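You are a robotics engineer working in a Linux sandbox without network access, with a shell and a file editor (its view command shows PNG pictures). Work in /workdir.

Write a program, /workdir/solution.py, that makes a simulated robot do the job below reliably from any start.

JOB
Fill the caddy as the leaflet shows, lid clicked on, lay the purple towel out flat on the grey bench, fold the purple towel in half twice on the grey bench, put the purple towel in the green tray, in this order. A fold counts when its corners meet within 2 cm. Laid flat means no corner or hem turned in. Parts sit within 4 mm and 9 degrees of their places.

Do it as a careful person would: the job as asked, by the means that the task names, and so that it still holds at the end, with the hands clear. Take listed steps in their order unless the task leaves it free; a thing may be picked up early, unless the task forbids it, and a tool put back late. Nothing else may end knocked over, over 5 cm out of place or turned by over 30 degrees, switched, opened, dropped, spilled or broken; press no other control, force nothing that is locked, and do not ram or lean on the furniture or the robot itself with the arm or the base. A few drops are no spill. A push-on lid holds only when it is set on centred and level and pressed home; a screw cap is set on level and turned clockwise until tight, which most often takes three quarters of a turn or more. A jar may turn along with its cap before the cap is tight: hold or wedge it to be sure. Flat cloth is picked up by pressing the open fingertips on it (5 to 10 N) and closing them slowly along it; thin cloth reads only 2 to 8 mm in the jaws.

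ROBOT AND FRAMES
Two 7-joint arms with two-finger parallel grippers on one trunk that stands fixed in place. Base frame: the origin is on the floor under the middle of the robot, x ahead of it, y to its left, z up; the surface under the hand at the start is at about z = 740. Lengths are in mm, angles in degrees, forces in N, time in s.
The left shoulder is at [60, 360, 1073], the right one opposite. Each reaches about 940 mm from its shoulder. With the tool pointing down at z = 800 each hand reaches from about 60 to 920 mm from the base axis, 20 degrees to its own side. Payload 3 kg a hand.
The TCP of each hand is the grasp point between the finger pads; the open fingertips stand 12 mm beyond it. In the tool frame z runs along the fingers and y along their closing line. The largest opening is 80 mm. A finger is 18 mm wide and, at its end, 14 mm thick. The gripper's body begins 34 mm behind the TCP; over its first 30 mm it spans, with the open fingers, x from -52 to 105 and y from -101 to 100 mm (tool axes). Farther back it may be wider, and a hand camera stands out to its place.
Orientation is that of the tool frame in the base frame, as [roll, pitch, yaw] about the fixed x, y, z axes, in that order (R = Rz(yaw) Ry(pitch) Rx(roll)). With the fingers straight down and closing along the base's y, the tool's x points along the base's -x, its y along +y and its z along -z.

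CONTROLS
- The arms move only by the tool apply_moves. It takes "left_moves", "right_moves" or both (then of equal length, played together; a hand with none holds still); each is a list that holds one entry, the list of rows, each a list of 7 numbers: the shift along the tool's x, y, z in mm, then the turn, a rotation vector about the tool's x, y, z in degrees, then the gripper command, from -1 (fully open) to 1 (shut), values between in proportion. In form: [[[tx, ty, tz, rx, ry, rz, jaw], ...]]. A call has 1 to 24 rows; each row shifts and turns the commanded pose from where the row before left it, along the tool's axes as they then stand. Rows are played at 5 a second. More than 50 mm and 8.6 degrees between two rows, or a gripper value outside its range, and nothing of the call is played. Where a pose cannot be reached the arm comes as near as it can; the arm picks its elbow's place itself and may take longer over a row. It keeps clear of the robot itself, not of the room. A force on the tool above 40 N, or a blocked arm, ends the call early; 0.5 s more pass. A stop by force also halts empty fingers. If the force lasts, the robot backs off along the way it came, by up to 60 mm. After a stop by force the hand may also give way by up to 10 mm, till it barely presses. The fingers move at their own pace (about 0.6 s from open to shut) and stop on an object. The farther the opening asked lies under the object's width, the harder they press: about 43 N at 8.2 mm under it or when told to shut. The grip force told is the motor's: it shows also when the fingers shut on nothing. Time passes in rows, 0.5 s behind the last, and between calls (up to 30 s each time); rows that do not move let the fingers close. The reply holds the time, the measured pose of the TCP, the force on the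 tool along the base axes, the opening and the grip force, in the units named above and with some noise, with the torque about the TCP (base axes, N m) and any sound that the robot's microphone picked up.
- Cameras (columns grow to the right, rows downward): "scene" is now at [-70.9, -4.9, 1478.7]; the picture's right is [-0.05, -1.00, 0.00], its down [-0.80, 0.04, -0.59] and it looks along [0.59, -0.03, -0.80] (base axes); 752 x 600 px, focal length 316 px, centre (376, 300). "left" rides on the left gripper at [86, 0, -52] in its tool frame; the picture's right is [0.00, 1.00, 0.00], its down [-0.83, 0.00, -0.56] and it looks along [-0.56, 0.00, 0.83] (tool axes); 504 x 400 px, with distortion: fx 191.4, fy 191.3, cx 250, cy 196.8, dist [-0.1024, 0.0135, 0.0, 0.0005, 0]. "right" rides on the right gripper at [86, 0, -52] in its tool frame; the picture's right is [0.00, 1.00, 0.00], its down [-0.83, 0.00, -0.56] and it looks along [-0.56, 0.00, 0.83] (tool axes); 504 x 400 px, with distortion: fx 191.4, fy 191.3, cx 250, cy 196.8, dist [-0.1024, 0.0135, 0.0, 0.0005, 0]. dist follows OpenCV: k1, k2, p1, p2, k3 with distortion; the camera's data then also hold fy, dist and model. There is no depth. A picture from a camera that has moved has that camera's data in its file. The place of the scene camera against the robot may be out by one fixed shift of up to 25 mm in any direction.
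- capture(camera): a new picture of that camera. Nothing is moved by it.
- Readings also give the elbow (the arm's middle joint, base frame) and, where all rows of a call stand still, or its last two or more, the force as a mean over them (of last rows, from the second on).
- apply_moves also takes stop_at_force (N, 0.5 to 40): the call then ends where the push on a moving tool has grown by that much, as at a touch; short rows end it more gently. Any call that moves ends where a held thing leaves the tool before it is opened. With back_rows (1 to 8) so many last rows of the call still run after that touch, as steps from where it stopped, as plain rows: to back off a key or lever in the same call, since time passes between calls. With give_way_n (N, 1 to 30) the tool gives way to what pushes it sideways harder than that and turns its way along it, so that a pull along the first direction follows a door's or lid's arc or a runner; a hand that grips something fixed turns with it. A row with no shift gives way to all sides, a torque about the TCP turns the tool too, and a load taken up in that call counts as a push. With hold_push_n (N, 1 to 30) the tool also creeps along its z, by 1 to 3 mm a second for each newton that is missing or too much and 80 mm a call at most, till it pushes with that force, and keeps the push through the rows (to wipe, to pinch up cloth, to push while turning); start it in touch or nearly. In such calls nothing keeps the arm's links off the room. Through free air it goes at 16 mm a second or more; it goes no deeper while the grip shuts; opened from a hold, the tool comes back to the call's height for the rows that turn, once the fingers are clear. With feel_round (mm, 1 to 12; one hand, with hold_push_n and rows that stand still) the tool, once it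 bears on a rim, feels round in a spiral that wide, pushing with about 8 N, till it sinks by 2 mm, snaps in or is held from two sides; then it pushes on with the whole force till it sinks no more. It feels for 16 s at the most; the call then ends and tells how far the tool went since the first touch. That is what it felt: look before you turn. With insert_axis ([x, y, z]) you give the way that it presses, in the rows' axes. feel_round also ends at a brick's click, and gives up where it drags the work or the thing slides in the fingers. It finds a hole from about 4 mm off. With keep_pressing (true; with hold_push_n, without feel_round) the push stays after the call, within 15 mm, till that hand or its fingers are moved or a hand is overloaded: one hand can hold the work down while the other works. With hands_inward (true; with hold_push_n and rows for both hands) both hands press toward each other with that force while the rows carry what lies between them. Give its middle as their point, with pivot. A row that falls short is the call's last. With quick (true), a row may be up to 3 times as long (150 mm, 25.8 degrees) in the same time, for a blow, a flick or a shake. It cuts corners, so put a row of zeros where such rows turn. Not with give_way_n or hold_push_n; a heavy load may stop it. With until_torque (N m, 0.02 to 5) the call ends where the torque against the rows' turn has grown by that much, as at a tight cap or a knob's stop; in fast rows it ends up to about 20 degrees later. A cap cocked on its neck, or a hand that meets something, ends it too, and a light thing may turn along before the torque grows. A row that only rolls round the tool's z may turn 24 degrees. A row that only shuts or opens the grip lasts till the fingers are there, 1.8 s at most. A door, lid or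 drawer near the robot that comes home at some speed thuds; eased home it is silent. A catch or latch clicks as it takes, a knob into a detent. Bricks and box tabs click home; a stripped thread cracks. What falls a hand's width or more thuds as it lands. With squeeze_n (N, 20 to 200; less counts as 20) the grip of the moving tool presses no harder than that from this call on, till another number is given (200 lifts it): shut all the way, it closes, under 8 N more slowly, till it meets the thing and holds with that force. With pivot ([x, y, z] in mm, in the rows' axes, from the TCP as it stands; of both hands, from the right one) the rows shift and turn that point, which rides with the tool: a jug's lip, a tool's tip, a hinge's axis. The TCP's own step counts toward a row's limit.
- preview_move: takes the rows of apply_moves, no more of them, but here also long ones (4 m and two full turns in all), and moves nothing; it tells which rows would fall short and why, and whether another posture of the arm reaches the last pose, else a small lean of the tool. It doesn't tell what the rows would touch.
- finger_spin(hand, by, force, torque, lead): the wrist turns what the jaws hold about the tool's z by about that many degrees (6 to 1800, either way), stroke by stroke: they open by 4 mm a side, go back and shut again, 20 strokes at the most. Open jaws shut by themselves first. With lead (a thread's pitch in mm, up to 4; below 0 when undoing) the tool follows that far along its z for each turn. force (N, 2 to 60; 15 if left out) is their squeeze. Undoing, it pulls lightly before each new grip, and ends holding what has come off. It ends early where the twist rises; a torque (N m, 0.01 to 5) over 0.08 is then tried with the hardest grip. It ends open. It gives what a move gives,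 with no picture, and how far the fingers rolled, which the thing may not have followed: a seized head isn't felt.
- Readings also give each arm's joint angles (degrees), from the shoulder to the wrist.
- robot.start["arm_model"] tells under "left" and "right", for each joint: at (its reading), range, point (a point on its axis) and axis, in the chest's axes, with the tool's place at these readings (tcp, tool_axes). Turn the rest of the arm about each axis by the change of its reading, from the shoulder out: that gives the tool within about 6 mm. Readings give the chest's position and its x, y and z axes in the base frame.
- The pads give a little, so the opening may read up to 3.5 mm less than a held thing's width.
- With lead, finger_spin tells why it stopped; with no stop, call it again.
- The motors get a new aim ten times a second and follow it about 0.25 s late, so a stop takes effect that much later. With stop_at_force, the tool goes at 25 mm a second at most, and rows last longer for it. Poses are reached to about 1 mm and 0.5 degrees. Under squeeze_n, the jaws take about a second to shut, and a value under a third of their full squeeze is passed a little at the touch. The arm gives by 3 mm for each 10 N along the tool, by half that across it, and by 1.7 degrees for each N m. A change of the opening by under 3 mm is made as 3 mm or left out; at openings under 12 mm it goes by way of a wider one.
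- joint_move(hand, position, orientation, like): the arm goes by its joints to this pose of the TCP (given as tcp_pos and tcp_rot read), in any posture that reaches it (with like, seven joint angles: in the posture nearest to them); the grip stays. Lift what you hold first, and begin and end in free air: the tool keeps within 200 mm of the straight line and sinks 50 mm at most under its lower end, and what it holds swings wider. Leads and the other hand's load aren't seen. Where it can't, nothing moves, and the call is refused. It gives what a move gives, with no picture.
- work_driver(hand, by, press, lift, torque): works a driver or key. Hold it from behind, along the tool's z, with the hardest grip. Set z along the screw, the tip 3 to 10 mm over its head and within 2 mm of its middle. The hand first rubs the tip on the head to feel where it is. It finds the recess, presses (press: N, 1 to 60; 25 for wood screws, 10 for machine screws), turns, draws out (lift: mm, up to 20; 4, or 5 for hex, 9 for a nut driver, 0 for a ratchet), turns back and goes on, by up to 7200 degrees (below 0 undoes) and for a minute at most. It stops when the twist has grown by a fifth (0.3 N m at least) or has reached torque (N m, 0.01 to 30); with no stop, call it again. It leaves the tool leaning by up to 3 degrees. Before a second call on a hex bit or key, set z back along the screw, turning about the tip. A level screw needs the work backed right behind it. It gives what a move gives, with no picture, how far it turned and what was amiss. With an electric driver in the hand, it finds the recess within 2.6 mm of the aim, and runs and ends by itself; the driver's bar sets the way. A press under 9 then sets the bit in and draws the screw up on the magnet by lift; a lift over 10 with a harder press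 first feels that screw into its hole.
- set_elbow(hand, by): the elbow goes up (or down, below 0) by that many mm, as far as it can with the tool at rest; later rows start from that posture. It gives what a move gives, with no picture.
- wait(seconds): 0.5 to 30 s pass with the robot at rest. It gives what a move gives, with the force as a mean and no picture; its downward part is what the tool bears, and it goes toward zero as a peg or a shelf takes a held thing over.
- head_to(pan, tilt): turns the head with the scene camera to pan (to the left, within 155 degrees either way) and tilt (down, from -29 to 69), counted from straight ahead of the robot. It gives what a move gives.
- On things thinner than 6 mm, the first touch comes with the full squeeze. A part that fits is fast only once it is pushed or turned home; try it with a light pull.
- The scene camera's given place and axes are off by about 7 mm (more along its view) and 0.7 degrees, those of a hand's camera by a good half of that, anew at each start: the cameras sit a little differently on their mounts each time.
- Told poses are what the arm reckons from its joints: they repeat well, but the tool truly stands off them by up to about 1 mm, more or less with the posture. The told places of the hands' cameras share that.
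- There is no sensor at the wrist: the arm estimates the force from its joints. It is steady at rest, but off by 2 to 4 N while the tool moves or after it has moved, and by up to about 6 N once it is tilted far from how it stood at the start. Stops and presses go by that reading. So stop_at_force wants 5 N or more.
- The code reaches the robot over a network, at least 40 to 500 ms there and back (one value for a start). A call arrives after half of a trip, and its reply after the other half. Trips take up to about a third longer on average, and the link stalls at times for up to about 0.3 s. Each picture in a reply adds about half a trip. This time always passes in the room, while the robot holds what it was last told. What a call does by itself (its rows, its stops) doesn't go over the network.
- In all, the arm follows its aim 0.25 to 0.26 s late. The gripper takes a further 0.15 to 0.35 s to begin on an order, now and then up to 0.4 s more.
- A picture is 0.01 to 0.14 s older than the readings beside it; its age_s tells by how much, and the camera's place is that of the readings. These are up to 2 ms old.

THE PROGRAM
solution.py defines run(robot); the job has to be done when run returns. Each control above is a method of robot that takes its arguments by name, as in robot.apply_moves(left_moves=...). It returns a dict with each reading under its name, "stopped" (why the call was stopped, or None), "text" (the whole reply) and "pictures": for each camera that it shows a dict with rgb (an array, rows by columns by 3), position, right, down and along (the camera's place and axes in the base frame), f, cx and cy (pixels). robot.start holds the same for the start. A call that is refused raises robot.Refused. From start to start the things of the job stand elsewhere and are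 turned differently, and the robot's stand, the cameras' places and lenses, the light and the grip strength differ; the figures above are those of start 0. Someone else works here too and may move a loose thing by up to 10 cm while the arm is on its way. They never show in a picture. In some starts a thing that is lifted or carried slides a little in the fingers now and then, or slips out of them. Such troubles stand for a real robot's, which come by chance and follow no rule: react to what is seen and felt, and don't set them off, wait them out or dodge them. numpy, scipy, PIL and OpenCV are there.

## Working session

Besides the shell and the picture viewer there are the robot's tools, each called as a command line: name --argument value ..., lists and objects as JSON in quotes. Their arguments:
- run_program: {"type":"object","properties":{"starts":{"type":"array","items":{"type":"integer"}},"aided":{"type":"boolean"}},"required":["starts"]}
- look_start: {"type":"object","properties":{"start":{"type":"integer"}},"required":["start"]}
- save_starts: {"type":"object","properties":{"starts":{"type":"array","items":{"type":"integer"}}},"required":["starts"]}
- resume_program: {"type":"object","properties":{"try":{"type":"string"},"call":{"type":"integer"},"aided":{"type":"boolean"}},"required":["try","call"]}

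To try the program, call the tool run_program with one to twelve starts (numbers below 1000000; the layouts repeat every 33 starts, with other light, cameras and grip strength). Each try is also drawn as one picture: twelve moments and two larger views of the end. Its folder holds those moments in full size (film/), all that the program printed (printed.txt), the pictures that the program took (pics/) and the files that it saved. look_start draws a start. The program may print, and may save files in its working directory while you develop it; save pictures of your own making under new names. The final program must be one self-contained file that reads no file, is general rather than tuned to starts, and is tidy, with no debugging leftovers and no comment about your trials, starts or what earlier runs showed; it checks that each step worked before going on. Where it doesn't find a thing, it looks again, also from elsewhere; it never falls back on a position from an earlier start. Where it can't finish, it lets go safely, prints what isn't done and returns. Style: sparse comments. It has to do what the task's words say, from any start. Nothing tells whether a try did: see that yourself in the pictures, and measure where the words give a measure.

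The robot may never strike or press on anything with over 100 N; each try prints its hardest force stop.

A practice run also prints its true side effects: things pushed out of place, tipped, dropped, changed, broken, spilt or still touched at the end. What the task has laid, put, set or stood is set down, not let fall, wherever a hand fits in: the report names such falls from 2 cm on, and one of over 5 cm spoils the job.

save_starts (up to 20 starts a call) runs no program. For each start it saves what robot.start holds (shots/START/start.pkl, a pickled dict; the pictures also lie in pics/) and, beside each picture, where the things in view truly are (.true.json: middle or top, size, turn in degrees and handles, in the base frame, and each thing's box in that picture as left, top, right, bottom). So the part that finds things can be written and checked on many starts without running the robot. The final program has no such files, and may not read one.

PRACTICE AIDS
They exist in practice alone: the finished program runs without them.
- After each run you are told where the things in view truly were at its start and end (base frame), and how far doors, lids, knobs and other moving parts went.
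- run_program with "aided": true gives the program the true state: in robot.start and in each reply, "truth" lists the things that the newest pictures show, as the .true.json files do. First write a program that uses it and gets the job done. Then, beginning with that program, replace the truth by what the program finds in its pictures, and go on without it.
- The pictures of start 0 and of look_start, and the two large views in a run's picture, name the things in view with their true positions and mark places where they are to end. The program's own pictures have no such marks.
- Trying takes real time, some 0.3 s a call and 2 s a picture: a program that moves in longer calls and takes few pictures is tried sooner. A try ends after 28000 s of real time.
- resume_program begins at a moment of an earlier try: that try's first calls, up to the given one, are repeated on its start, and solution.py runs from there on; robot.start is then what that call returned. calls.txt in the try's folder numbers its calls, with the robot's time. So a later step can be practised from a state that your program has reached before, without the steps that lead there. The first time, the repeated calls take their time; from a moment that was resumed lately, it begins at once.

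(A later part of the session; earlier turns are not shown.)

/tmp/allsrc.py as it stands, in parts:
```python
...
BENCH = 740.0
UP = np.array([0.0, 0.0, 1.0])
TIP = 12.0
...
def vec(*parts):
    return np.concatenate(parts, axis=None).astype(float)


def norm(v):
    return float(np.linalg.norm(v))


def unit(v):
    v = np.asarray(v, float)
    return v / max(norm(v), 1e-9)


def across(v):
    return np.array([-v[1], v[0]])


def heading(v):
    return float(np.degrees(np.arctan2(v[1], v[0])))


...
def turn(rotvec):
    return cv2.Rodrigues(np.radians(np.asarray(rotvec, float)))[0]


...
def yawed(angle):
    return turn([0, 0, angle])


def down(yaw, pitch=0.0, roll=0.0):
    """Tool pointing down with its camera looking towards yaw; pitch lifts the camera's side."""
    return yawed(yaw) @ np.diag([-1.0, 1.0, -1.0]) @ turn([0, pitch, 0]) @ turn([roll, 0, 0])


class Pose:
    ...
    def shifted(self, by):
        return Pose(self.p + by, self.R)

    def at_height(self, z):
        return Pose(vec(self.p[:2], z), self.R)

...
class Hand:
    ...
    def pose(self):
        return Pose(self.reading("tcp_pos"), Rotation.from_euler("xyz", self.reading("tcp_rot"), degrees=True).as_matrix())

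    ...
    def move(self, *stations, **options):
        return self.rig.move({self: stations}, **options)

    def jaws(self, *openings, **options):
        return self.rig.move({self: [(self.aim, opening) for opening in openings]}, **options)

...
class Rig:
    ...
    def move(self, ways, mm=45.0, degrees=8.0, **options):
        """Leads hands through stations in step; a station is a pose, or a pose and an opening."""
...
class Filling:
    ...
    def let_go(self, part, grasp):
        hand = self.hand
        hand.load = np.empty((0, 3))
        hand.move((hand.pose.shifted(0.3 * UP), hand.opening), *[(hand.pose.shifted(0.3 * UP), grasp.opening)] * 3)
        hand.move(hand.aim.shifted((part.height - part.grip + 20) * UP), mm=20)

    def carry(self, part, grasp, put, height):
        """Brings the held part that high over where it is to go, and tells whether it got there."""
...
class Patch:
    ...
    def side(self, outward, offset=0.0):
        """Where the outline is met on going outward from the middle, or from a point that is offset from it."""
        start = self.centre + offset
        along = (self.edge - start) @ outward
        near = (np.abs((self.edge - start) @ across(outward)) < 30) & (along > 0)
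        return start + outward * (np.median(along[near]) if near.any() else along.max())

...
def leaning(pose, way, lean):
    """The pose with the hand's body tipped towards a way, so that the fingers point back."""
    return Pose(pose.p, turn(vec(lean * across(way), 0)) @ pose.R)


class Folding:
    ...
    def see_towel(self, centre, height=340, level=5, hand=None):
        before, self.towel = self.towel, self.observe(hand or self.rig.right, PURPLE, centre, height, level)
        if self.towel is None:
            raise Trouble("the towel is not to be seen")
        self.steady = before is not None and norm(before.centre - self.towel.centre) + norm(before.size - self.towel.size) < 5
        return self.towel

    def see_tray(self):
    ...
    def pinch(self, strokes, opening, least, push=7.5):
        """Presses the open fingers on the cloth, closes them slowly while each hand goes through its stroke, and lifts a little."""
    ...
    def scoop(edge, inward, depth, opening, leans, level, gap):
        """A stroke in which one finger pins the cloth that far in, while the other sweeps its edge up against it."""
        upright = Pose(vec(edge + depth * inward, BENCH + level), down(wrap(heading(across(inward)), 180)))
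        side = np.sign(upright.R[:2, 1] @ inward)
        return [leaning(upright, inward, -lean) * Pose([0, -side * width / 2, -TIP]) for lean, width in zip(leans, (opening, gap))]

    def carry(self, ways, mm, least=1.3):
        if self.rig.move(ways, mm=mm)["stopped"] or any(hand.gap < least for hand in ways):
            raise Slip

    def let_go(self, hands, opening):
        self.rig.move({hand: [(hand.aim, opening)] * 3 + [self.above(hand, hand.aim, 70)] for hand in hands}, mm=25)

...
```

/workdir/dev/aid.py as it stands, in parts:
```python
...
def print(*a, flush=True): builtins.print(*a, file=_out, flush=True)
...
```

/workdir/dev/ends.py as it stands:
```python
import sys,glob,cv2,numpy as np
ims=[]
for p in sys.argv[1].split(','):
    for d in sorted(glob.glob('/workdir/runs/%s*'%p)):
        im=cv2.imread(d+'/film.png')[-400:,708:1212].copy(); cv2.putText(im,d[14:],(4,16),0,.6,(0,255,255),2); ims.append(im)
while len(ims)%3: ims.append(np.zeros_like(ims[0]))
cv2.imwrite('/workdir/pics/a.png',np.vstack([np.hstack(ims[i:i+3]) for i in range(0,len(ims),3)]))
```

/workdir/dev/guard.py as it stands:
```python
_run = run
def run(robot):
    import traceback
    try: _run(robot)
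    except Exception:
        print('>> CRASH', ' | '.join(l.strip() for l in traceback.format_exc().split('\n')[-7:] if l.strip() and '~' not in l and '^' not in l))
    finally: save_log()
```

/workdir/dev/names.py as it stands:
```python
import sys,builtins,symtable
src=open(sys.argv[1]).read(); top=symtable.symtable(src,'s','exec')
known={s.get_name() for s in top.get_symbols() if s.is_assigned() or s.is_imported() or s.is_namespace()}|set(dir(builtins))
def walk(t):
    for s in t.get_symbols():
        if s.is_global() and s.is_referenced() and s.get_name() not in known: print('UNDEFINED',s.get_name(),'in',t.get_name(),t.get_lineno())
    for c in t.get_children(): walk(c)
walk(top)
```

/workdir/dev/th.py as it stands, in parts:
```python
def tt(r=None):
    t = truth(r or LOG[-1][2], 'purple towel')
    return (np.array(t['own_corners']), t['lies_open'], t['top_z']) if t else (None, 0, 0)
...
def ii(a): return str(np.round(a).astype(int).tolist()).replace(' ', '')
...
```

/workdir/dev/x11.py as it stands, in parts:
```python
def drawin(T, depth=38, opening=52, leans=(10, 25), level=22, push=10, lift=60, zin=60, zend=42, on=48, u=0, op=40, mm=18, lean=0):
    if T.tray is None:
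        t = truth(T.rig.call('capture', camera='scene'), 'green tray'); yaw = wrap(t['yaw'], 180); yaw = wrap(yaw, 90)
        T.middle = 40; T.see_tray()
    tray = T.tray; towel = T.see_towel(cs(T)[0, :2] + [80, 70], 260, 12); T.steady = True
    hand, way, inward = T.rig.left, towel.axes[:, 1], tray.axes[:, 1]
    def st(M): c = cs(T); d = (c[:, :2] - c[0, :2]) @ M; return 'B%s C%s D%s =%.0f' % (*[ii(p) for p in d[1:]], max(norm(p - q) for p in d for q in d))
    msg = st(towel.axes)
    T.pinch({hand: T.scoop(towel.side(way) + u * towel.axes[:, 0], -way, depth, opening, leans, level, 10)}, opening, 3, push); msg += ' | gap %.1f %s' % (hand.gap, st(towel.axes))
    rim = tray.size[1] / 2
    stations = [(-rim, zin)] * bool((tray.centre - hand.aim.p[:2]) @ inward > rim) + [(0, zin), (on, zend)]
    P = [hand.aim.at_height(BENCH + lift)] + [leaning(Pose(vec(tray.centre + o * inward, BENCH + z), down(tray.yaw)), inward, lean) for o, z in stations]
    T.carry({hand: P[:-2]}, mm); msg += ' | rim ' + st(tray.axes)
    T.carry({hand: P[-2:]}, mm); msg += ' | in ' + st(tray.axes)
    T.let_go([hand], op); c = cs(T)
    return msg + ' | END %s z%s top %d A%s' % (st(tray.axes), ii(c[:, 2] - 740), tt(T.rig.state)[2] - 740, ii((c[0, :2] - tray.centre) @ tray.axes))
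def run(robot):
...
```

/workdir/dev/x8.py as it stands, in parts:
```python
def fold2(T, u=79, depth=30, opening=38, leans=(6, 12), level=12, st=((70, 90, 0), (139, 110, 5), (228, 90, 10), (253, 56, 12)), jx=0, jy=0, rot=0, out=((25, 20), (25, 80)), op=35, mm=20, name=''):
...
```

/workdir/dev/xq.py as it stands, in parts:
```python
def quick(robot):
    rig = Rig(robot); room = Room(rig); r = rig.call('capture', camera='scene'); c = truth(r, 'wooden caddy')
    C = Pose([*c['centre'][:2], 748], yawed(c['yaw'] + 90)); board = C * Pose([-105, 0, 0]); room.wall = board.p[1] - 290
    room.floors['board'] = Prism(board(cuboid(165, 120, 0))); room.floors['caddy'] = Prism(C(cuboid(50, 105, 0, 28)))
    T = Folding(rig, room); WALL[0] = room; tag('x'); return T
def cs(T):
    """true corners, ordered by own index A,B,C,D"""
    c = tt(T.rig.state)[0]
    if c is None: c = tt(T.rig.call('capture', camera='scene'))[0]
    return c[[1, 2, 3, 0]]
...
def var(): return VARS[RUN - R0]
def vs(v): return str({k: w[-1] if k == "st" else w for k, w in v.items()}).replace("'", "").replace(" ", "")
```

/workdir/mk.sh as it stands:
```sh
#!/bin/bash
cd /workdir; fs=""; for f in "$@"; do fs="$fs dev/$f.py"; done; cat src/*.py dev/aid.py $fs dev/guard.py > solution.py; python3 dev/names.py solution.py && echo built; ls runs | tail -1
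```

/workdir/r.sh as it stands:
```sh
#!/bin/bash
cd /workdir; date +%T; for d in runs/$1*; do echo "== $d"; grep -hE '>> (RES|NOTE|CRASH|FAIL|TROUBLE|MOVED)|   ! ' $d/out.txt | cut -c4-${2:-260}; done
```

resume_program --try "071_start34" --call 64 --aided true

```text
start 34: the program ran to its end; ended at 167 s after 17 calls; force stops 0; side effects: none; picture: runs/076_start34/film.png
truly, at the start (base frame, mm): hand cream jar middle [460.0, -186.0, 765.0], turned -140.0 degrees; nail oil bottle middle [390.0, -272.0, 781.0], turned 7.0 degrees; sanding block middle [296.0, -214.0, 760.0], turned -22.0 degrees; nail file middle [316.0, -275.0, 805.0], turned -90.0 degrees; cuticle stick middle [317.0, -312.0, 805.0], turned -90.0 degrees; dotting pen middle [318.0, -352.0, 806.0], turned -90.0 degrees; dusting brush middle [474.0, -287.0, 787.0], turned 163.0 degrees; cream jar lid middle [388.0, -213.0, 754.0], turned -90.0 degrees; purple towel middle [444.0, 48.0, 754.0], its own corners [[460.0, 60.0, 743.0], [557.0, -28.0, 746.0], [390.0, -109.0, 743.0], [325.0, 146.0, 743.0]], 48% lying open; grey bench top [648.0, 52.0, 740.0], turned -90.0 degrees; green tray top [421.0, 373.0, 744.0], turned -103.0 degrees; wooden caddy middle [558.0, -253.0, 762.0], turned -90.0 degrees; caddy work board middle [453.0, -253.0, 755.0], turned -90.0 degrees; caddy leaflet middle [795.0, 15.0, 873.0], turned -105.0 degrees; green tray middle [421.0, 373.0, 749.0], turned -103.0 degrees; pink t-shirt middle [762.0, 486.0, 775.0], its own corners (two of the hem, then the upper outer ends) [[786.0, 426.0, 741.0], [739.0, 476.0, 741.0], [772.0, 593.0, 741.0], [800.0, 510.0, 741.0]], the middle of its top edge [783.0, 502.0, 817.0], 17% lying open
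truly, at the end (base frame, mm): hand cream jar middle [460.0, -186.0, 765.0], turned -140.0 degrees; nail oil bottle middle [390.0, -272.0, 781.0], turned 7.0 degrees; sanding block middle [296.0, -214.0, 760.0], turned -22.0 degrees; nail file middle [316.0, -275.0, 805.0], turned -90.0 degrees; cuticle stick middle [317.0, -312.0, 805.0], turned -90.0 degrees; dotting pen middle [318.0, -352.0, 806.0], turned -90.0 degrees; dusting brush middle [474.0, -287.0, 787.0], turned 163.0 degrees; cream jar lid middle [388.0, -213.0, 754.0], turned -90.0 degrees; purple towel middle [411.0, 378.0, 756.0], its own corners [[315.0, 353.0, 765.0], [315.0, 343.0, 749.0], [318.0, 337.0, 753.0], [319.0, 329.0, 763.0]], 27% lying open; grey bench top [648.0, 52.0, 740.0], turned -90.0 degrees; green tray top [421.0, 373.0, 744.0], turned -103.0 degrees; green tray middle [421.0, 373.0, 749.0], turned -103.0 degrees; caddy work board middle [453.0, -253.0, 755.0], turned -90.0 degrees; wooden caddy middle [558.0, -253.0, 762.0], turned -90.0 degrees; pink t-shirt middle [762.0, 486.0, 775.0], its own corners (two of the hem, then the upper outer ends) [[786.0, 426.0, 741.0], [739.0, 476.0, 741.0], [772.0, 593.0, 741.0], [800.0, 510.0, 741.0]], the middle of its top edge [783.0, 502.0, 817.0], 17% lying open
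```

```bash
cd /workdir; ./r.sh '076' 400; tail -3 runs/071*/calls.txt | cut -c1-150
```

```text
08:11:15
== runs/076_start34
RES {} B[7,-6] C[9,-12] D[1,5] =19 | gap 9.5 B[7,-6] C[9,-12] D[2,5] =18 | rim B[6,-6] C[9,-12] D[1,5] =19 | in B[5,-5] C[8,-12] D[1,6] =19 | END B[4,-5] C[7,-13] D[-2,10] =24 z[9,13,23,25] top 39 A[-96,-50]
62 131.5 s apply_moves
63 132.7 s apply_moves
64 135.5 s apply_moves
```

```bash
cd /workdir; python3 - <<'EOF'
p='dev/x11.py'; s=open(p).read()
s=s.replace("lean=0):","lean=0, press=0, nudge=None):")
s=s.replace("    T.let_go([hand], op); c = cs(T)\n","""    if press: hand.move(*[(hand.aim.shifted([0.1 * (i % 2), 0, 0]), o) for i, o in enumerate([0] * 5 + list(np.linspace(12, op, 8)))], hold_push_n=press)
    T.let_go([hand], op); c = cs(T)
    if nudge:
        msg += ' | let go ' + st(tray.axes); msg += ' ' + tighten(T, hand, tray.axes, **nudge); c = cs(T)
""")
s+='''
def tighten(T, hand, M, u=25, o0=40, by=14, push=4, lean=6, ledge=7):
    c = cs(T); C, D = c[2], c[3]; far, left = M[:, 0], M[:, 1]
    # the right finger's inner face stays at a fixed place on the ledge
    face = D[:2] + u * far - (ledge - 4) * left
    up = Pose(vec(face, D[2] + 8), down(heading(far))); side = np.sign(up.R[:2, 1] @ left)
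    def at(o): return leaning(up, left, -lean) * Pose([0, side * o / 2, -TIP])
    hand.jaws(o0); hand.move(at(o0).shifted(40 * UP), at(o0), mm=25)
    os = list(np.full(5, o0)) + list(np.linspace(o0, o0 - by, 5)) + [o0 - by] * 3
    hand.move(*[(at(o).shifted([0.1 * (i % 2), 0, 0]), o) for i, o in enumerate(os)], hold_push_n=push)
    c = cs(T); d = (c[:, :2] - c[0, :2]) @ M; s = 'pressed B%s C%s D%s gap %.0f' % (*[ii(p) for p in d[1:]], hand.gap)
    hand.move(hand.aim.shifted(60 * UP), mm=10)
    return s
'''
open(p,'w').write(s)
EOF
cat > dev/vars.py <<'EOF'
R0 = 77
VARS = [dict(zend=32, lean=20, nudge=dict(u=25)), dict(depth=26, opening=40, nudge=dict(u=50, push=3)), dict(zend=34, press=3, nudge=dict(u=25, push=6, by=10))]
EOF
./mk.sh vars th xq x11
```

```text
built
076_start34
```

resume_program --try "071_start34" --call 64 --aided true

```text
start 34: the program ran to its end; ended at 175 s after 21 calls; force stops 0; side effects: none; picture: runs/077_start34/film.png
truly, at the start (base frame, mm): hand cream jar middle [460.0, -186.0, 765.0], turned -140.0 degrees; nail oil bottle middle [390.0, -272.0, 781.0], turned 7.0 degrees; sanding block middle [296.0, -214.0, 760.0], turned -22.0 degrees; nail file middle [316.0, -275.0, 805.0], turned -90.0 degrees; cuticle stick middle [317.0, -312.0, 805.0], turned -90.0 degrees; dotting pen middle [318.0, -352.0, 806.0], turned -90.0 degrees; dusting brush middle [474.0, -287.0, 787.0], turned 163.0 degrees; cream jar lid middle [388.0, -213.0, 754.0], turned -90.0 degrees; purple towel middle [444.0, 48.0, 754.0], its own corners [[460.0, 60.0, 743.0], [557.0, -28.0, 746.0], [390.0, -109.0, 743.0], [325.0, 146.0, 743.0]], 48% lying open; grey bench top [648.0, 52.0, 740.0], turned -90.0 degrees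; green tray top [421.0, 373.0, 744.0], turned -103.0 degrees; wooden caddy middle [558.0, -253.0, 762.0], turned -90.0 degrees; caddy work board middle [453.0, -253.0, 755.0], turned -90.0 degrees; caddy leaflet middle [795.0, 15.0, 873.0], turned -105.0 degrees; green tray middle [421.0, 373.0, 749.0], turned -103.0 degrees; pink t-shirt middle [762.0, 486.0, 775.0], its own corners (two of the hem, then the upper outer ends) [[786.0, 426.0, 741.0], [739.0, 476.0, 741.0], [772.0, 593.0, 741.0], [800.0, 510.0, 741.0]], the middle of its top edge [783.0, 502.0, 817.0], 17% lying open
truly, at the end (base frame, mm): hand cream jar middle [460.0, -186.0, 765.0], turned -140.0 degrees; nail oil bottle middle [390.0, -272.0, 781.0], turned 7.0 degrees; sanding block middle [296.0, -214.0, 760.0], turned -22.0 degrees; nail file middle [316.0, -275.0, 805.0], turned -90.0 degrees; cuticle stick middle [317.0, -312.0, 805.0], turned -90.0 degrees; dotting pen middle [318.0, -352.0, 806.0], turned -90.0 degrees; dusting brush middle [474.0, -287.0, 787.0], turned 163.0 degrees; cream jar lid middle [388.0, -213.0, 754.0], turned -90.0 degrees; purple towel middle [408.0, 367.0, 756.0], its own corners [[312.0, 344.0, 765.0], [311.0, 328.0, 749.0], [316.0, 323.0, 753.0], [316.0, 316.0, 763.0]], 27% lying open; grey bench top [648.0, 52.0, 740.0], turned -90.0 degrees; green tray top [421.0, 373.0, 744.0], turned -103.0 degrees; green tray middle [421.0, 373.0, 749.0], turned -103.0 degrees; caddy work board middle [453.0, -253.0, 755.0], turned -90.0 degrees; wooden caddy middle [558.0, -253.0, 762.0], turned -90.0 degrees; pink t-shirt middle [762.0, 486.0, 775.0], its own corners (two of the hem, then the upper outer ends) [[786.0, 426.0, 741.0], [739.0, 476.0, 741.0], [772.0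, 593.0, 741.0], [800.0, 510.0, 741.0]], the middle of its top edge [783.0, 502.0, 817.0], 17% lying open
```

resume_program --try "071_start34" --call 64 --aided true

```text
start 34: the program ran to its end; ended at 174 s after 21 calls; force stops 0; side effects: none; picture: runs/078_start34/film.png
truly, at the start (base frame, mm): hand cream jar middle [460.0, -186.0, 765.0], turned -140.0 degrees; nail oil bottle middle [390.0, -272.0, 781.0], turned 7.0 degrees; sanding block middle [296.0, -214.0, 760.0], turned -22.0 degrees; nail file middle [316.0, -275.0, 805.0], turned -90.0 degrees; cuticle stick middle [317.0, -312.0, 805.0], turned -90.0 degrees; dotting pen middle [318.0, -352.0, 806.0], turned -90.0 degrees; dusting brush middle [474.0, -287.0, 787.0], turned 163.0 degrees; cream jar lid middle [388.0, -213.0, 754.0], turned -90.0 degrees; purple towel middle [444.0, 48.0, 754.0], its own corners [[460.0, 60.0, 743.0], [557.0, -28.0, 746.0], [390.0, -109.0, 743.0], [325.0, 146.0, 743.0]], 48% lying open; grey bench top [648.0, 52.0, 740.0], turned -90.0 degrees; green tray top [421.0, 373.0, 744.0], turned -103.0 degrees; wooden caddy middle [558.0, -253.0, 762.0], turned -90.0 degrees; caddy work board middle [453.0, -253.0, 755.0], turned -90.0 degrees; caddy leaflet middle [795.0, 15.0, 873.0], turned -105.0 degrees; green tray middle [421.0, 373.0, 749.0], turned -103.0 degrees; pink t-shirt middle [762.0, 486.0, 775.0], its own corners (two of the hem, then the upper outer ends) [[786.0, 426.0, 741.0], [739.0, 476.0, 741.0], [772.0, 593.0, 741.0], [800.0, 510.0, 741.0]], the middle of its top edge [783.0, 502.0, 817.0], 17% lying open
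truly, at the end (base frame, mm): hand cream jar middle [460.0, -186.0, 765.0], turned -140.0 degrees; nail oil bottle middle [390.0, -272.0, 781.0], turned 7.0 degrees; sanding block middle [296.0, -214.0, 760.0], turned -22.0 degrees; nail file middle [316.0, -275.0, 805.0], turned -90.0 degrees; cuticle stick middle [317.0, -312.0, 805.0], turned -90.0 degrees; dotting pen middle [318.0, -352.0, 806.0], turned -90.0 degrees; dusting brush middle [474.0, -287.0, 787.0], turned 163.0 degrees; cream jar lid middle [388.0, -213.0, 754.0], turned -90.0 degrees; purple towel middle [408.0, 368.0, 756.0], its own corners [[313.0, 338.0, 765.0], [312.0, 330.0, 749.0], [316.0, 325.0, 753.0], [316.0, 316.0, 762.0]], 27% lying open; grey bench top [648.0, 52.0, 740.0], turned -90.0 degrees; green tray top [421.0, 373.0, 744.0], turned -103.0 degrees; green tray middle [421.0, 373.0, 749.0], turned -103.0 degrees; caddy work board middle [453.0, -253.0, 755.0], turned -90.0 degrees; wooden caddy middle [558.0, -253.0, 762.0], turned -90.0 degrees; pink t-shirt middle [762.0, 486.0, 775.0], its own corners (two of the hem, then the upper outer ends) [[786.0, 426.0, 741.0], [739.0, 476.0, 741.0], [772.0, 593.0, 741.0], [800.0, 510.0, 741.0]], the middle of its top edge [783.0, 502.0, 817.0], 17% lying open
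```

resume_program --try "071_start34" --call 64 --aided true

```text
start 34: the program ran to its end; ended at 179 s after 22 calls; force stops 0; side effects: none; picture: runs/079_start34/film.png
truly, at the start (base frame, mm): hand cream jar middle [460.0, -186.0, 765.0], turned -140.0 degrees; nail oil bottle middle [390.0, -272.0, 781.0], turned 7.0 degrees; sanding block middle [296.0, -214.0, 760.0], turned -22.0 degrees; nail file middle [316.0, -275.0, 805.0], turned -90.0 degrees; cuticle stick middle [317.0, -312.0, 805.0], turned -90.0 degrees; dotting pen middle [318.0, -352.0, 806.0], turned -90.0 degrees; dusting brush middle [474.0, -287.0, 787.0], turned 163.0 degrees; cream jar lid middle [388.0, -213.0, 754.0], turned -90.0 degrees; purple towel middle [444.0, 48.0, 754.0], its own corners [[460.0, 60.0, 743.0], [557.0, -28.0, 746.0], [390.0, -109.0, 743.0], [325.0, 146.0, 743.0]], 48% lying open; grey bench top [648.0, 52.0, 740.0], turned -90.0 degrees; green tray top [421.0, 373.0, 744.0], turned -103.0 degrees; wooden caddy middle [558.0, -253.0, 762.0], turned -90.0 degrees; caddy work board middle [453.0, -253.0, 755.0], turned -90.0 degrees; caddy leaflet middle [795.0, 15.0, 873.0], turned -105.0 degrees; green tray middle [421.0, 373.0, 749.0], turned -103.0 degrees; pink t-shirt middle [762.0, 486.0, 775.0], its own corners (two of the hem, then the upper outer ends) [[786.0, 426.0, 741.0], [739.0, 476.0, 741.0], [772.0, 593.0, 741.0], [800.0, 510.0, 741.0]], the middle of its top edge [783.0, 502.0, 817.0], 17% lying open
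truly, at the end (base frame, mm): hand cream jar middle [460.0, -186.0, 765.0], turned -140.0 degrees; nail oil bottle middle [390.0, -272.0, 781.0], turned 7.0 degrees; sanding block middle [296.0, -214.0, 760.0], turned -22.0 degrees; nail file middle [316.0, -275.0, 805.0], turned -90.0 degrees; cuticle stick middle [317.0, -312.0, 805.0], turned -90.0 degrees; dotting pen middle [318.0, -352.0, 806.0], turned -90.0 degrees; dusting brush middle [474.0, -287.0, 787.0], turned 163.0 degrees; cream jar lid middle [388.0, -213.0, 754.0], turned -90.0 degrees; purple towel middle [407.0, 363.0, 756.0], its own corners [[310.0, 337.0, 764.0], [310.0, 327.0, 748.0], [314.0, 321.0, 753.0], [315.0, 314.0, 760.0]], 27% lying open; grey bench top [648.0, 52.0, 740.0], turned -90.0 degrees; green tray top [421.0, 373.0, 744.0], turned -103.0 degrees; green tray middle [421.0, 373.0, 749.0], turned -103.0 degrees; caddy work board middle [453.0, -253.0, 755.0], turned -90.0 degrees; wooden caddy middle [558.0, -253.0, 762.0], turned -90.0 degrees; pink t-shirt middle [762.0, 486.0, 775.0], its own corners (two of the hem, then the upper outer ends) [[786.0, 426.0, 741.0], [739.0, 476.0, 741.0], [772.0, 593.0, 741.0], [800.0, 510.0, 741.0]], the middle of its top edge [783.0, 502.0, 817.0], 17% lying open
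```

```bash
cd /workdir; ./r.sh '07[789]' 500
```

```text
08:22:48
== runs/077_start34
RES {zend:32,lean:20,nudge:{u:25}} B[7,-6] C[9,-12] D[1,5] =19 | gap 9.5 B[6,-6] C[8,-13] D[2,4] =18 | rim B[7,-7] C[9,-12] D[1,4] =18 | in B[6,-5] C[9,-10] D[0,13] =25 | let go B[6,-5] C[8,-11] D[-1,14] =26 pressed B[5,-5] C[7,-12] D[-3,16] gap 26 | END B[6,-4] C[8,-11] D[-3,16] =28 z[9,13,23,25] top 39 A[-96,-65]
== runs/078_start34
RES {depth:26,opening:40,nudge:{u:50,push:3}} B[7,-6] C[9,-12] D[1,5] =19 | gap 7.4 B[7,-6] C[9,-12] D[1,8] =22 | rim B[6,-6] C[9,-11] D[0,8] =21 | in B[6,-5] C[8,-13] D[-1,7] =22 | let go B[5,-4] C[7,-13] D[-2,8] =22 pressed B[6,-5] C[8,-13] D[0,8] gap 26 | END B[5,-4] C[7,-13] D[-1,8] =22 z[9,13,22,25] top 38 A[-96,-63]
== runs/079_start34
RES {zend:34,press:3,nudge:{u:25,push:6,by:10}} B[7,-6] C[9,-12] D[1,5] =19 | gap 9.1 B[7,-6] C[9,-13] D[2,4] =18 | rim B[7,-5] C[10,-11] D[1,4] =18 | in B[6,-5] C[8,-12] D[1,8] =21 | let go B[5,-5] C[8,-12] D[-2,10] =24 pressed B[5,-6] C[7,-14] D[-2,7] gap 30 | END B[5,-5] C[8,-12] D[-2,10] =24 z[8,13,20,24] top 39 A[-97,-66]
```

```bash
cd /workdir; cat > dev/vars.py <<'EOF'
R0 = 80
VARS = [dict(lean=-20, zend=50), dict(lean=-20, lift=100, zin=100, zend=55, on=60)]
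EOF
./mk.sh vars th xq x11
```

```text
built
079_start34
```

resume_program --try "071_start34" --call 64 --aided true

```text
start 34: the program ran to its end; ended at 167 s after 17 calls; force stops 0; side effects: none; picture: runs/080_start34/film.png
truly, at the start (base frame, mm): hand cream jar middle [460.0, -186.0, 765.0], turned -140.0 degrees; nail oil bottle middle [390.0, -272.0, 781.0], turned 7.0 degrees; sanding block middle [296.0, -214.0, 760.0], turned -22.0 degrees; nail file middle [316.0, -275.0, 805.0], turned -90.0 degrees; cuticle stick middle [317.0, -312.0, 805.0], turned -90.0 degrees; dotting pen middle [318.0, -352.0, 806.0], turned -90.0 degrees; dusting brush middle [474.0, -287.0, 787.0], turned 163.0 degrees; cream jar lid middle [388.0, -213.0, 754.0], turned -90.0 degrees; purple towel middle [444.0, 48.0, 754.0], its own corners [[460.0, 60.0, 743.0], [557.0, -28.0, 746.0], [390.0, -109.0, 743.0], [325.0, 146.0, 743.0]], 48% lying open; grey bench top [648.0, 52.0, 740.0], turned -90.0 degrees; green tray top [421.0, 373.0, 744.0], turned -103.0 degrees; wooden caddy middle [558.0, -253.0, 762.0], turned -90.0 degrees; caddy work board middle [453.0, -253.0, 755.0], turned -90.0 degrees; caddy leaflet middle [795.0, 15.0, 873.0], turned -105.0 degrees; green tray middle [421.0, 373.0, 749.0], turned -103.0 degrees; pink t-shirt middle [762.0, 486.0, 775.0], its own corners (two of the hem, then the upper outer ends) [[786.0, 426.0, 741.0], [739.0, 476.0, 741.0], [772.0, 593.0, 741.0], [800.0, 510.0, 741.0]], the middle of its top edge [783.0, 502.0, 817.0], 17% lying open
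truly, at the end (base frame, mm): hand cream jar middle [460.0, -186.0, 765.0], turned -140.0 degrees; nail oil bottle middle [390.0, -272.0, 781.0], turned 7.0 degrees; sanding block middle [296.0, -214.0, 760.0], turned -22.0 degrees; nail file middle [316.0, -275.0, 805.0], turned -90.0 degrees; cuticle stick middle [317.0, -312.0, 805.0], turned -90.0 degrees; dotting pen middle [318.0, -352.0, 806.0], turned -90.0 degrees; dusting brush middle [474.0, -287.0, 787.0], turned 163.0 degrees; cream jar lid middle [388.0, -213.0, 754.0], turned -90.0 degrees; purple towel middle [416.0, 390.0, 757.0], its own corners [[322.0, 355.0, 766.0], [322.0, 350.0, 749.0], [327.0, 344.0, 753.0], [327.0, 333.0, 762.0]], 27% lying open; grey bench top [648.0, 52.0, 740.0], turned -90.0 degrees; green tray top [421.0, 373.0, 744.0], turned -103.0 degrees; green tray middle [421.0, 373.0, 749.0], turned -103.0 degrees; caddy work board middle [453.0, -253.0, 755.0], turned -90.0 degrees; wooden caddy middle [558.0, -253.0, 762.0], turned -90.0 degrees; pink t-shirt middle [762.0, 486.0, 775.0], its own corners (two of the hem, then the upper outer ends) [[786.0, 426.0, 741.0], [739.0, 476.0, 741.0], [772.0, 593.0, 741.0], [800.0, 510.0, 741.0]], the middle of its top edge [783.0, 502.0, 817.0], 17% lying open
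```

resume_program --try "071_start34" --call 64 --aided true

```text
start 34: the program ran to its end; ended at 167 s after 17 calls; force stops 0; side effects: none; picture: runs/081_start34/film.png
truly, at the start (base frame, mm): hand cream jar middle [460.0, -186.0, 765.0], turned -140.0 degrees; nail oil bottle middle [390.0, -272.0, 781.0], turned 7.0 degrees; sanding block middle [296.0, -214.0, 760.0], turned -22.0 degrees; nail file middle [316.0, -275.0, 805.0], turned -90.0 degrees; cuticle stick middle [317.0, -312.0, 805.0], turned -90.0 degrees; dotting pen middle [318.0, -352.0, 806.0], turned -90.0 degrees; dusting brush middle [474.0, -287.0, 787.0], turned 163.0 degrees; cream jar lid middle [388.0, -213.0, 754.0], turned -90.0 degrees; purple towel middle [444.0, 48.0, 754.0], its own corners [[460.0, 60.0, 743.0], [557.0, -28.0, 746.0], [390.0, -109.0, 743.0], [325.0, 146.0, 743.0]], 48% lying open; grey bench top [648.0, 52.0, 740.0], turned -90.0 degrees; green tray top [421.0, 373.0, 744.0], turned -103.0 degrees; wooden caddy middle [558.0, -253.0, 762.0], turned -90.0 degrees; caddy work board middle [453.0, -253.0, 755.0], turned -90.0 degrees; caddy leaflet middle [795.0, 15.0, 873.0], turned -105.0 degrees; green tray middle [421.0, 373.0, 749.0], turned -103.0 degrees; pink t-shirt middle [762.0, 486.0, 775.0], its own corners (two of the hem, then the upper outer ends) [[786.0, 426.0, 741.0], [739.0, 476.0, 741.0], [772.0, 593.0, 741.0], [800.0, 510.0, 741.0]], the middle of its top edge [783.0, 502.0, 817.0], 17% lying open
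truly, at the end (base frame, mm): hand cream jar middle [460.0, -186.0, 765.0], turned -140.0 degrees; nail oil bottle middle [390.0, -272.0, 781.0], turned 7.0 degrees; sanding block middle [296.0, -214.0, 760.0], turned -22.0 degrees; nail file middle [316.0, -275.0, 805.0], turned -90.0 degrees; cuticle stick middle [317.0, -312.0, 805.0], turned -90.0 degrees; dotting pen middle [318.0, -352.0, 806.0], turned -90.0 degrees; dusting brush middle [474.0, -287.0, 787.0], turned 163.0 degrees; cream jar lid middle [388.0, -213.0, 754.0], turned -90.0 degrees; purple towel middle [419.0, 405.0, 757.0], its own corners [[322.0, 372.0, 765.0], [325.0, 369.0, 748.0], [329.0, 359.0, 752.0], [328.0, 350.0, 762.0]], 27% lying open; grey bench top [648.0, 52.0, 740.0], turned -90.0 degrees; green tray top [421.0, 373.0, 744.0], turned -103.0 degrees; green tray middle [421.0, 373.0, 749.0], turned -103.0 degrees; caddy work board middle [453.0, -253.0, 755.0], turned -90.0 degrees; wooden caddy middle [558.0, -253.0, 762.0], turned -90.0 degrees; pink t-shirt middle [762.0, 486.0, 775.0], its own corners (two of the hem, then the upper outer ends) [[786.0, 426.0, 741.0], [739.0, 476.0, 741.0], [772.0, 593.0, 741.0], [800.0, 510.0, 741.0]], the middle of its top edge [783.0, 502.0, 817.0], 17% lying open
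```

```bash
cd /workdir; ./r.sh '08[01]' 500; python3 dev/ends.py 076,080,081
```

```text
08:29:24
== runs/080_start34
RES {lean:-20,zend:50} B[7,-6] C[9,-12] D[1,5] =19 | gap 9.7 B[7,-6] C[9,-12] D[2,4] =17 | rim B[6,-6] C[9,-11] D[1,4] =17 | in B[6,-5] C[9,-15] D[0,-1] =18 | END B[6,-5] C[9,-15] D[-1,5] =23 z[9,13,22,26] top 38 A[-91,-41]
== runs/081_start34
RES {lean:-20,lift:100,zin:100,zend:55,on:60} B[7,-6] C[9,-12] D[1,5] =19 | gap 9.9 B[6,-6] C[8,-13] D[1,4] =18 | rim B[7,-7] C[9,-14] D[-3,2] =20 | in B[6,-9] C[8,-19] D[-3,0] =22 | END B[6,-9] C[7,-18] D[-4,2] =23 z[8,12,22,25] top 38 A[-92,-22]
```

```bash
cd /workdir; cat > dev/x12.py <<'EOF'
def drawfar(T, depth=38, opening=52, leans=(10, 25), level=18, push=10, lift=55, zin=60, zend=46, on=66, u=0, op=40, mm=18, lean=0, L=75):
    T.middle = 40; tray = T.see_tray(); towel = T.see_towel(cs(T)[0, :2] + [80, 70], 260, 12); T.steady = True
    hand, ahead, inward = T.rig.left, towel.axes[:, 0], tray.axes[:, 1]
    c0 = cs(T)
    def st(M): c = cs(T); d = (c[:, :2] - c[0, :2]) @ M; return 'B%s C%s D%s =%.0f' % (*[ii(p) for p in d[1:]], max(norm(p - q) for p in d for q in d))
    msg = st(towel.axes)
    T.pinch({hand: T.scoop(towel.side(ahead) + u * towel.axes[:, 1], -ahead, depth, opening, leans, level, 10)}, opening, 3, push); msg += ' | gap %.1f %s' % (hand.gap, st(towel.axes))
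    rim = tray.size[1] / 2; p = hand.aim.p[:2]; tail = p - L * ahead; P = []
    for goal, z in ((tray.centre - (rim + 20) * inward, lift), (tray.centre, zin), (tray.centre + on * inward, zend)):
        n = int(norm(goal - p) / 16) + 1; z0 = P[-1].p[2] - BENCH if P else lift; p0 = p
        for i in range(1, n + 1):
            p = p0 + (goal - p0) * i / n; d = unit(p - tail); tail = p - L * d
            P.append(leaning(Pose(vec(p, BENCH + z0 + (z - z0) * i / n), down(heading(d) - 90)), d, lean))
        if z == lift and goal is not tray.centre: k = len(P)
    M = yawed(90)[:2, :2] @ tray.axes
    T.carry({hand: [hand.aim.at_height(BENCH + lift)] + P[:k]}, mm); c = cs(T); msg += ' | rim %s A%s' % (st(M), ii((c[0, :2] - hand.pose.p[:2]) @ tray.axes))
    T.carry({hand: P[k:]}, mm); msg += ' | in ' + st(M)
    T.let_go([hand], op); c = cs(T)
    return msg + ' | END %s z%s top %d A%s' % (st(M), ii(c[:, 2] - 740), tt(T.rig.state)[2] - 740, ii((c[0, :2] - tray.centre) @ tray.axes))
def run(robot):
    T = quick(robot); print('>> RES', vs(var()), drawfar(T, **var()))
EOF
cat > dev/vars.py <<'EOF'
R0 = 82
VARS = [dict(), dict()]
EOF
./mk.sh vars th xq x12
```

```text
built
081_start34
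```

resume_program --try "071_start34" --call 64 --aided true

```text
start 34: the program ran to its end; ended at 176 s after 19 calls; force stops 0; side effects: none; picture: runs/082_start34/film.png
truly, at the start (base frame, mm): hand cream jar middle [460.0, -186.0, 765.0], turned -140.0 degrees; nail oil bottle middle [390.0, -272.0, 781.0], turned 7.0 degrees; sanding block middle [296.0, -214.0, 760.0], turned -22.0 degrees; nail file middle [316.0, -275.0, 805.0], turned -90.0 degrees; cuticle stick middle [317.0, -312.0, 805.0], turned -90.0 degrees; dotting pen middle [318.0, -352.0, 806.0], turned -90.0 degrees; dusting brush middle [474.0, -287.0, 787.0], turned 163.0 degrees; cream jar lid middle [388.0, -213.0, 754.0], turned -90.0 degrees; purple towel middle [444.0, 48.0, 754.0], its own corners [[460.0, 60.0, 743.0], [557.0, -28.0, 746.0], [390.0, -109.0, 743.0], [325.0, 146.0, 743.0]], 48% lying open; grey bench top [648.0, 52.0, 740.0], turned -90.0 degrees; green tray top [421.0, 373.0, 744.0], turned -103.0 degrees; wooden caddy middle [558.0, -253.0, 762.0], turned -90.0 degrees; caddy work board middle [453.0, -253.0, 755.0], turned -90.0 degrees; caddy leaflet middle [795.0, 15.0, 873.0], turned -105.0 degrees; green tray middle [421.0, 373.0, 749.0], turned -103.0 degrees; pink t-shirt middle [762.0, 486.0, 775.0], its own corners (two of the hem, then the upper outer ends) [[786.0, 426.0, 741.0], [739.0, 476.0, 741.0], [772.0, 593.0, 741.0], [800.0, 510.0, 741.0]], the middle of its top edge [783.0, 502.0, 817.0], 17% lying open
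truly, at the end (base frame, mm): hand cream jar middle [460.0, -186.0, 765.0], turned -140.0 degrees; nail oil bottle middle [390.0, -272.0, 781.0], turned 7.0 degrees; sanding block middle [296.0, -214.0, 760.0], turned -22.0 degrees; nail file middle [316.0, -275.0, 805.0], turned -90.0 degrees; cuticle stick middle [317.0, -312.0, 805.0], turned -90.0 degrees; dotting pen middle [318.0, -352.0, 806.0], turned -90.0 degrees; dusting brush middle [474.0, -287.0, 787.0], turned 163.0 degrees; cream jar lid middle [388.0, -213.0, 754.0], turned -90.0 degrees; purple towel middle [446.0, 352.0, 755.0], its own corners [[305.0, 402.0, 747.0], [466.0, 205.0, 743.0], [475.0, 207.0, 747.0], [313.0, 360.0, 747.0]], 48% lying open; grey bench top [648.0, 52.0, 740.0], turned -90.0 degrees; green tray top [421.0, 373.0, 744.0], turned -103.0 degrees; green tray middle [421.0, 373.0, 749.0], turned -103.0 degrees; caddy work board middle [453.0, -253.0, 755.0], turned -90.0 degrees; wooden caddy middle [558.0, -253.0, 762.0], turned -90.0 degrees; pink t-shirt middle [762.0, 486.0, 775.0], its own corners (two of the hem, then the upper outer ends) [[786.0, 426.0, 741.0], [739.0, 476.0, 741.0], [772.0, 593.0, 741.0], [800.0, 510.0, 741.0]], the middle of its top edge [783.0, 502.0, 817.0], 17% lying open
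```

```bash
cd /workdir; ./r.sh '082' 500; python3 dev/ends.py 076,080,082
```

```text
08:33:38
== runs/082_start34
RES {} B[7,-6] C[9,-12] D[1,5] =19 | gap 6.5 B[7,-6] C[9,-12] D[4,4] =17 | rim B[3,-9] C[50,128] D[84,169] =195 A[104,-191] | in B[4,-8] C[115,183] D[155,202] =259 | END B[4,-8] C[116,184] D[155,202] =259 z[3,7,7,7] top 48 A[83,-150]
```

View /workdir/pics/a.png

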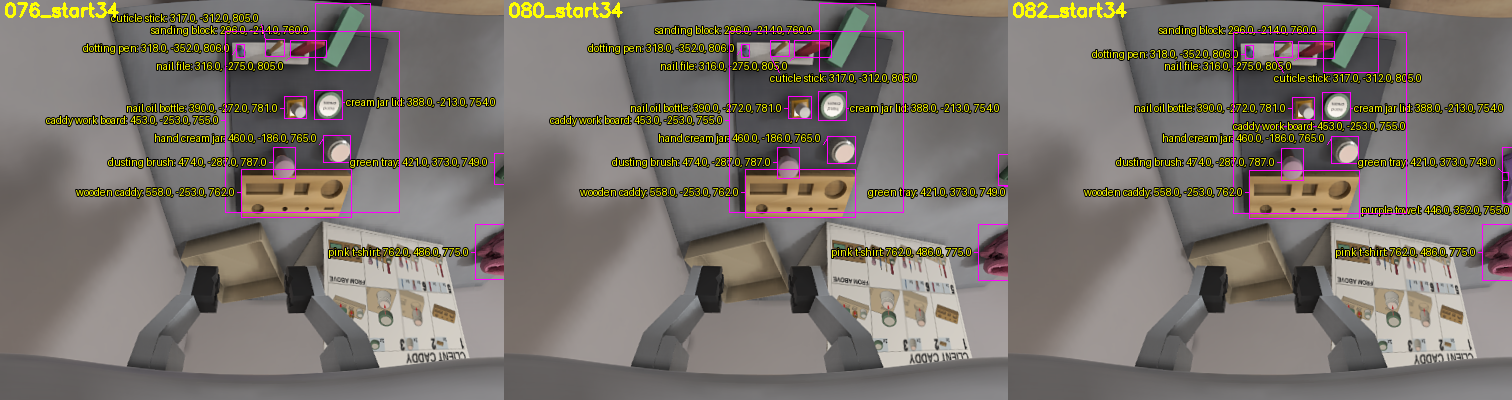

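```bash
cd /workdir; cat > dev/x13.py <<'EOF'
_cs = cs
def fold1d(T, depth=40, side=20, opening=48, leans=(6, 12), level=7, stop=285, z=52, lean=12, tip=(6, 0), s=-13, rot=0, jx=0, jy=0, op=35, out=((25, 20), (25, 80)), draw=0):
    global cs
    cs = lambda T: _cs(T)[[1, 0, 3, 2]]
    c = cs(T); A, B, C, D = c[:, :2]
    ahead = unit(B + C - A - D); left = across(ahead); strokes = {}
    def tipped(p, h): return Pose(p.p, turn(vec(-h.chain.side * tip[h is T.rig.right] * ahead, 0)) @ p.R)
    ends = {h: p - h.chain.side * side * left + jx * ahead + jy * left for h, p in zip(T.hands, (C, B))}
    for h, p in ends.items():
        up = Pose(vec(p - depth * ahead, BENCH + level), down(heading(ahead) - 90)); up = tipped(up, h); k = np.sign(up.R[:2, 1] @ -ahead)
        strokes[h] = [leaning(up, -ahead, -l) * Pose([0, -k * w / 2, -TIP]) for l, w in zip(leans, (opening, 4))]
    T.steady = True; T.pinch(strokes, opening, 1.5)
    def rel(): c = cs(T); return ' '.join(ii(c[i] - h.pose.p) for h, i in zip(T.hands, (2, 1)))
    def dr(): e = cs(T); return ii([(e[j] - c[j])[:2] for j in (0, 3)])
    msg = 'gaps %s lifted %s %s' % ([h.gap for h in T.hands], rel(), dr())
    def ab(st): return {h: [leaning(tipped(Pose(vec(p - (on + h.chain.side * rot * (on > 200)) * ahead + s * min(1, on / 200) * left, BENCH + zz), down(heading(ahead) - 90)), h), -ahead, l) for on, zz, l in st] for h, p in ends.items()}
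    T.carry(ab([(85, 105, 0), (165, 130, 5), (stop - 25, z + 36, lean - 2)]), 20); msg += ' | %s' % dr()
    T.carry(ab([(stop, z, lean)]), 20); msg += ' held %s %s' % (rel(), dr())
    T.rig.move({h: [(h.aim, op)] * 3 + [h.aim.shifted(vec(-a * ahead, zz)) for a, zz in out] for h in T.hands}, mm=15)
    e = cs(T); M = np.array([ahead, left])
    return msg + ' END R%s L%s %s z%s top %d' % (ii(M @ (e[1] - e[0])[:2]), ii(M @ (e[2] - e[3])[:2]), dr(), ii(e[1:3, 2] - 740), tt(T.rig.state)[2] - 740)
def run(robot):
    T = quick(robot); a, b = var(); print('>> RES', vs(a), fold1d(T, **a))
    if b: print('>> RES', vs(b), fold2(T, **b))
EOF
cat > dev/vars.py <<'EOF'
R0 = 83
def S(stop, z=56): return ((70, 90, 0), (135, 110, 5), (stop - 25, 90, 10), (stop, z, 12))
F = dict(u=72, depth=46, opening=54, st=S(228))
VARS = [(dict(), None), (dict(jx=2, jy=-2), None)]
EOF
./mk.sh vars th xq x8 x13
```

```text
built
082_start34
```

resume_program --try "053_start34" --call 38 --aided true

```text
start 34: the program ran to its end; ended at 97 s after 11 calls; force stops 0; side effects: none; picture: runs/083_start34/film.png
truly, at the start (base frame, mm): hand cream jar middle [460.0, -186.0, 765.0], turned -140.0 degrees; nail oil bottle middle [390.0, -272.0, 781.0], turned 7.0 degrees; sanding block middle [296.0, -214.0, 760.0], turned -22.0 degrees; nail file middle [316.0, -275.0, 805.0], turned -90.0 degrees; cuticle stick middle [317.0, -312.0, 805.0], turned -90.0 degrees; dotting pen middle [318.0, -352.0, 806.0], turned -90.0 degrees; dusting brush middle [474.0, -287.0, 787.0], turned 163.0 degrees; cream jar lid middle [388.0, -213.0, 754.0], turned -90.0 degrees; purple towel middle [444.0, 48.0, 754.0], its own corners [[460.0, 60.0, 743.0], [557.0, -28.0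, 746.0], [390.0, -109.0, 743.0], [325.0, 146.0, 743.0]], 48% lying open; grey bench top [648.0, 52.0, 740.0], turned -90.0 degrees; green tray top [421.0, 373.0, 744.0], turned -103.0 degrees; wooden caddy middle [558.0, -253.0, 762.0], turned -90.0 degrees; caddy work board middle [453.0, -253.0, 755.0], turned -90.0 degrees; caddy leaflet middle [795.0, 15.0, 873.0], turned -105.0 degrees; green tray middle [421.0, 373.0, 749.0], turned -103.0 degrees; pink t-shirt middle [762.0, 486.0, 775.0], its own corners (two of the hem, then the upper outer ends) [[786.0, 426.0, 741.0], [739.0, 476.0, 741.0], [772.0, 593.0, 741.0], [800.0, 510.0, 741.0]], the middle of its top edge [783.0, 502.0, 817.0], 17% lying open
truly, at the end (base frame, mm): hand cream jar middle [460.0, -186.0, 765.0], turned -140.0 degrees; nail oil bottle middle [390.0, -272.0, 781.0], turned 7.0 degrees; sanding block middle [296.0, -214.0, 760.0], turned -22.0 degrees; nail file middle [316.0, -275.0, 805.0], turned -90.0 degrees; cuticle stick middle [317.0, -312.0, 805.0], turned -90.0 degrees; dotting pen middle [318.0, -352.0, 806.0], turned -90.0 degrees; dusting brush middle [474.0, -287.0, 787.0], turned 163.0 degrees; cream jar lid middle [388.0, -213.0, 754.0], turned -90.0 degrees; purple towel middle [351.0, 31.0, 746.0], its own corners [[257.0, 153.0, 754.0], [289.0, -122.0, 754.0], [274.0, -104.0, 743.0], [265.0, 170.0, 745.0]], 54% lying open; grey bench top [648.0, 52.0, 740.0], turned -90.0 degrees; green tray top [421.0, 373.0, 744.0], turned -103.0 degrees; caddy work board middle [453.0, -253.0, 755.0], turned -90.0 degrees; green tray middle [421.0, 373.0, 749.0], turned -103.0 degrees; wooden caddy middle [558.0, -253.0, 762.0], turned -90.0 degrees
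```

```bash
cd /workdir; ./r.sh '083' 500; grep '^#' runs/083*/out.txt | cut -c1-230 | tail -6
```

```text
08:36:17
== runs/083_start34
RES {} gaps [4.6, 4.6] lifted [-3,17,-13] [0,-18,-10] [[4,-3],[1,1]] | [[0,-2],[7,3]] held [2,18,-12] [4,-18,-10] [[0,-2],[7,3]] END R[14,-19] L[-9,-16] [[-1,-2],[6,3]] z[14,14] top 20
#6 x pinch apply  t=83.1  | l p[583.5, 174.4, 756.9] f[-3, -1, 4] gap 47.7 gf 0 q[5, 36, 13, 121, 1, 27, -71] e321 | r p[595.8, -63.0, 756.0] f[0, -1, 2] gap 48.1 gf 0 q[43, 43, -15, 106, 21, 39, 101] e-188 real 19
#7 x pinch apply {'hold_push_n': 7.5} t=87.5  | l p[563.3, 172.9, 755.9] f[3, 2, 7] gap 4.6 gf 25 q[4, 35, 14, 121, 2, 33, -71] e322 | r p[576.4, -64.5, 754.7] f[3, -2, 7] gap 4.6 gf 28 q[42, 43, -14, 106, 21, 45, 100] e-189 real 
#8 x pinch apply  t=88.6  | l p[561.1, 172.9, 787.2] f[-1, 0, 0] gap 4.6 gf 25 q[3, 31, 15, 123, 3, 36, -72] e327 | r p[574.2, -65.3, 786.4] f[0, -1, 0] gap 4.6 gf 28 q[43, 39, -15, 107, 20, 48, 101] e-197 real 44
#9 x apply  t=92.5  | l p[337.2, 143.1, 827.7] f[1, 0, 0] gap 4.4 gf 25 q[25, 4, 0, 165, -62, -1, 0] e316 | r p[348.8, -94.7, 826.9] f[-2, 0, 1] gap 4.4 gf 27 q[103, 12, -51, 161, 22, 5, 117] e-234 real 62
#10 x apply  t=93.7  | l p[312.6, 141.1, 791.6] f[-1, 0, -1] gap 4.4 gf 25 q[31, 14, -3, 154, -118, 0, 60] e283 | r p[323.9, -96.5, 790.9] f[-1, 0, 0] gap 4.4 gf 28 q[84, 18, -23, 160, 45, -4, 103] e-197 real 68
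#11 x apply  t=96.8  | l p[288.1, 139.7, 872.0] f[-1, 0, -2] gap 35.3 gf 0 q[64, -16, -33, 174, -60, 12, 2] e395 | r p[299.3, -98.5, 871.0] f[-1, 0, 0] gap 35.3 gf 0 q[163, 28, -96, 165, 56, 21, 100] e-240 real 77
```

```bash
cd /workdir; cat > dev/vars.py <<'EOF'
R0 = 84
VARS = [dict(phi=9), dict(phi=9, e=-9.8, jy=2), dict(phi=9, e=-7, jy=-2)]
EOF
./mk.sh vars th xq x7
```

```text
built
083_start34
```

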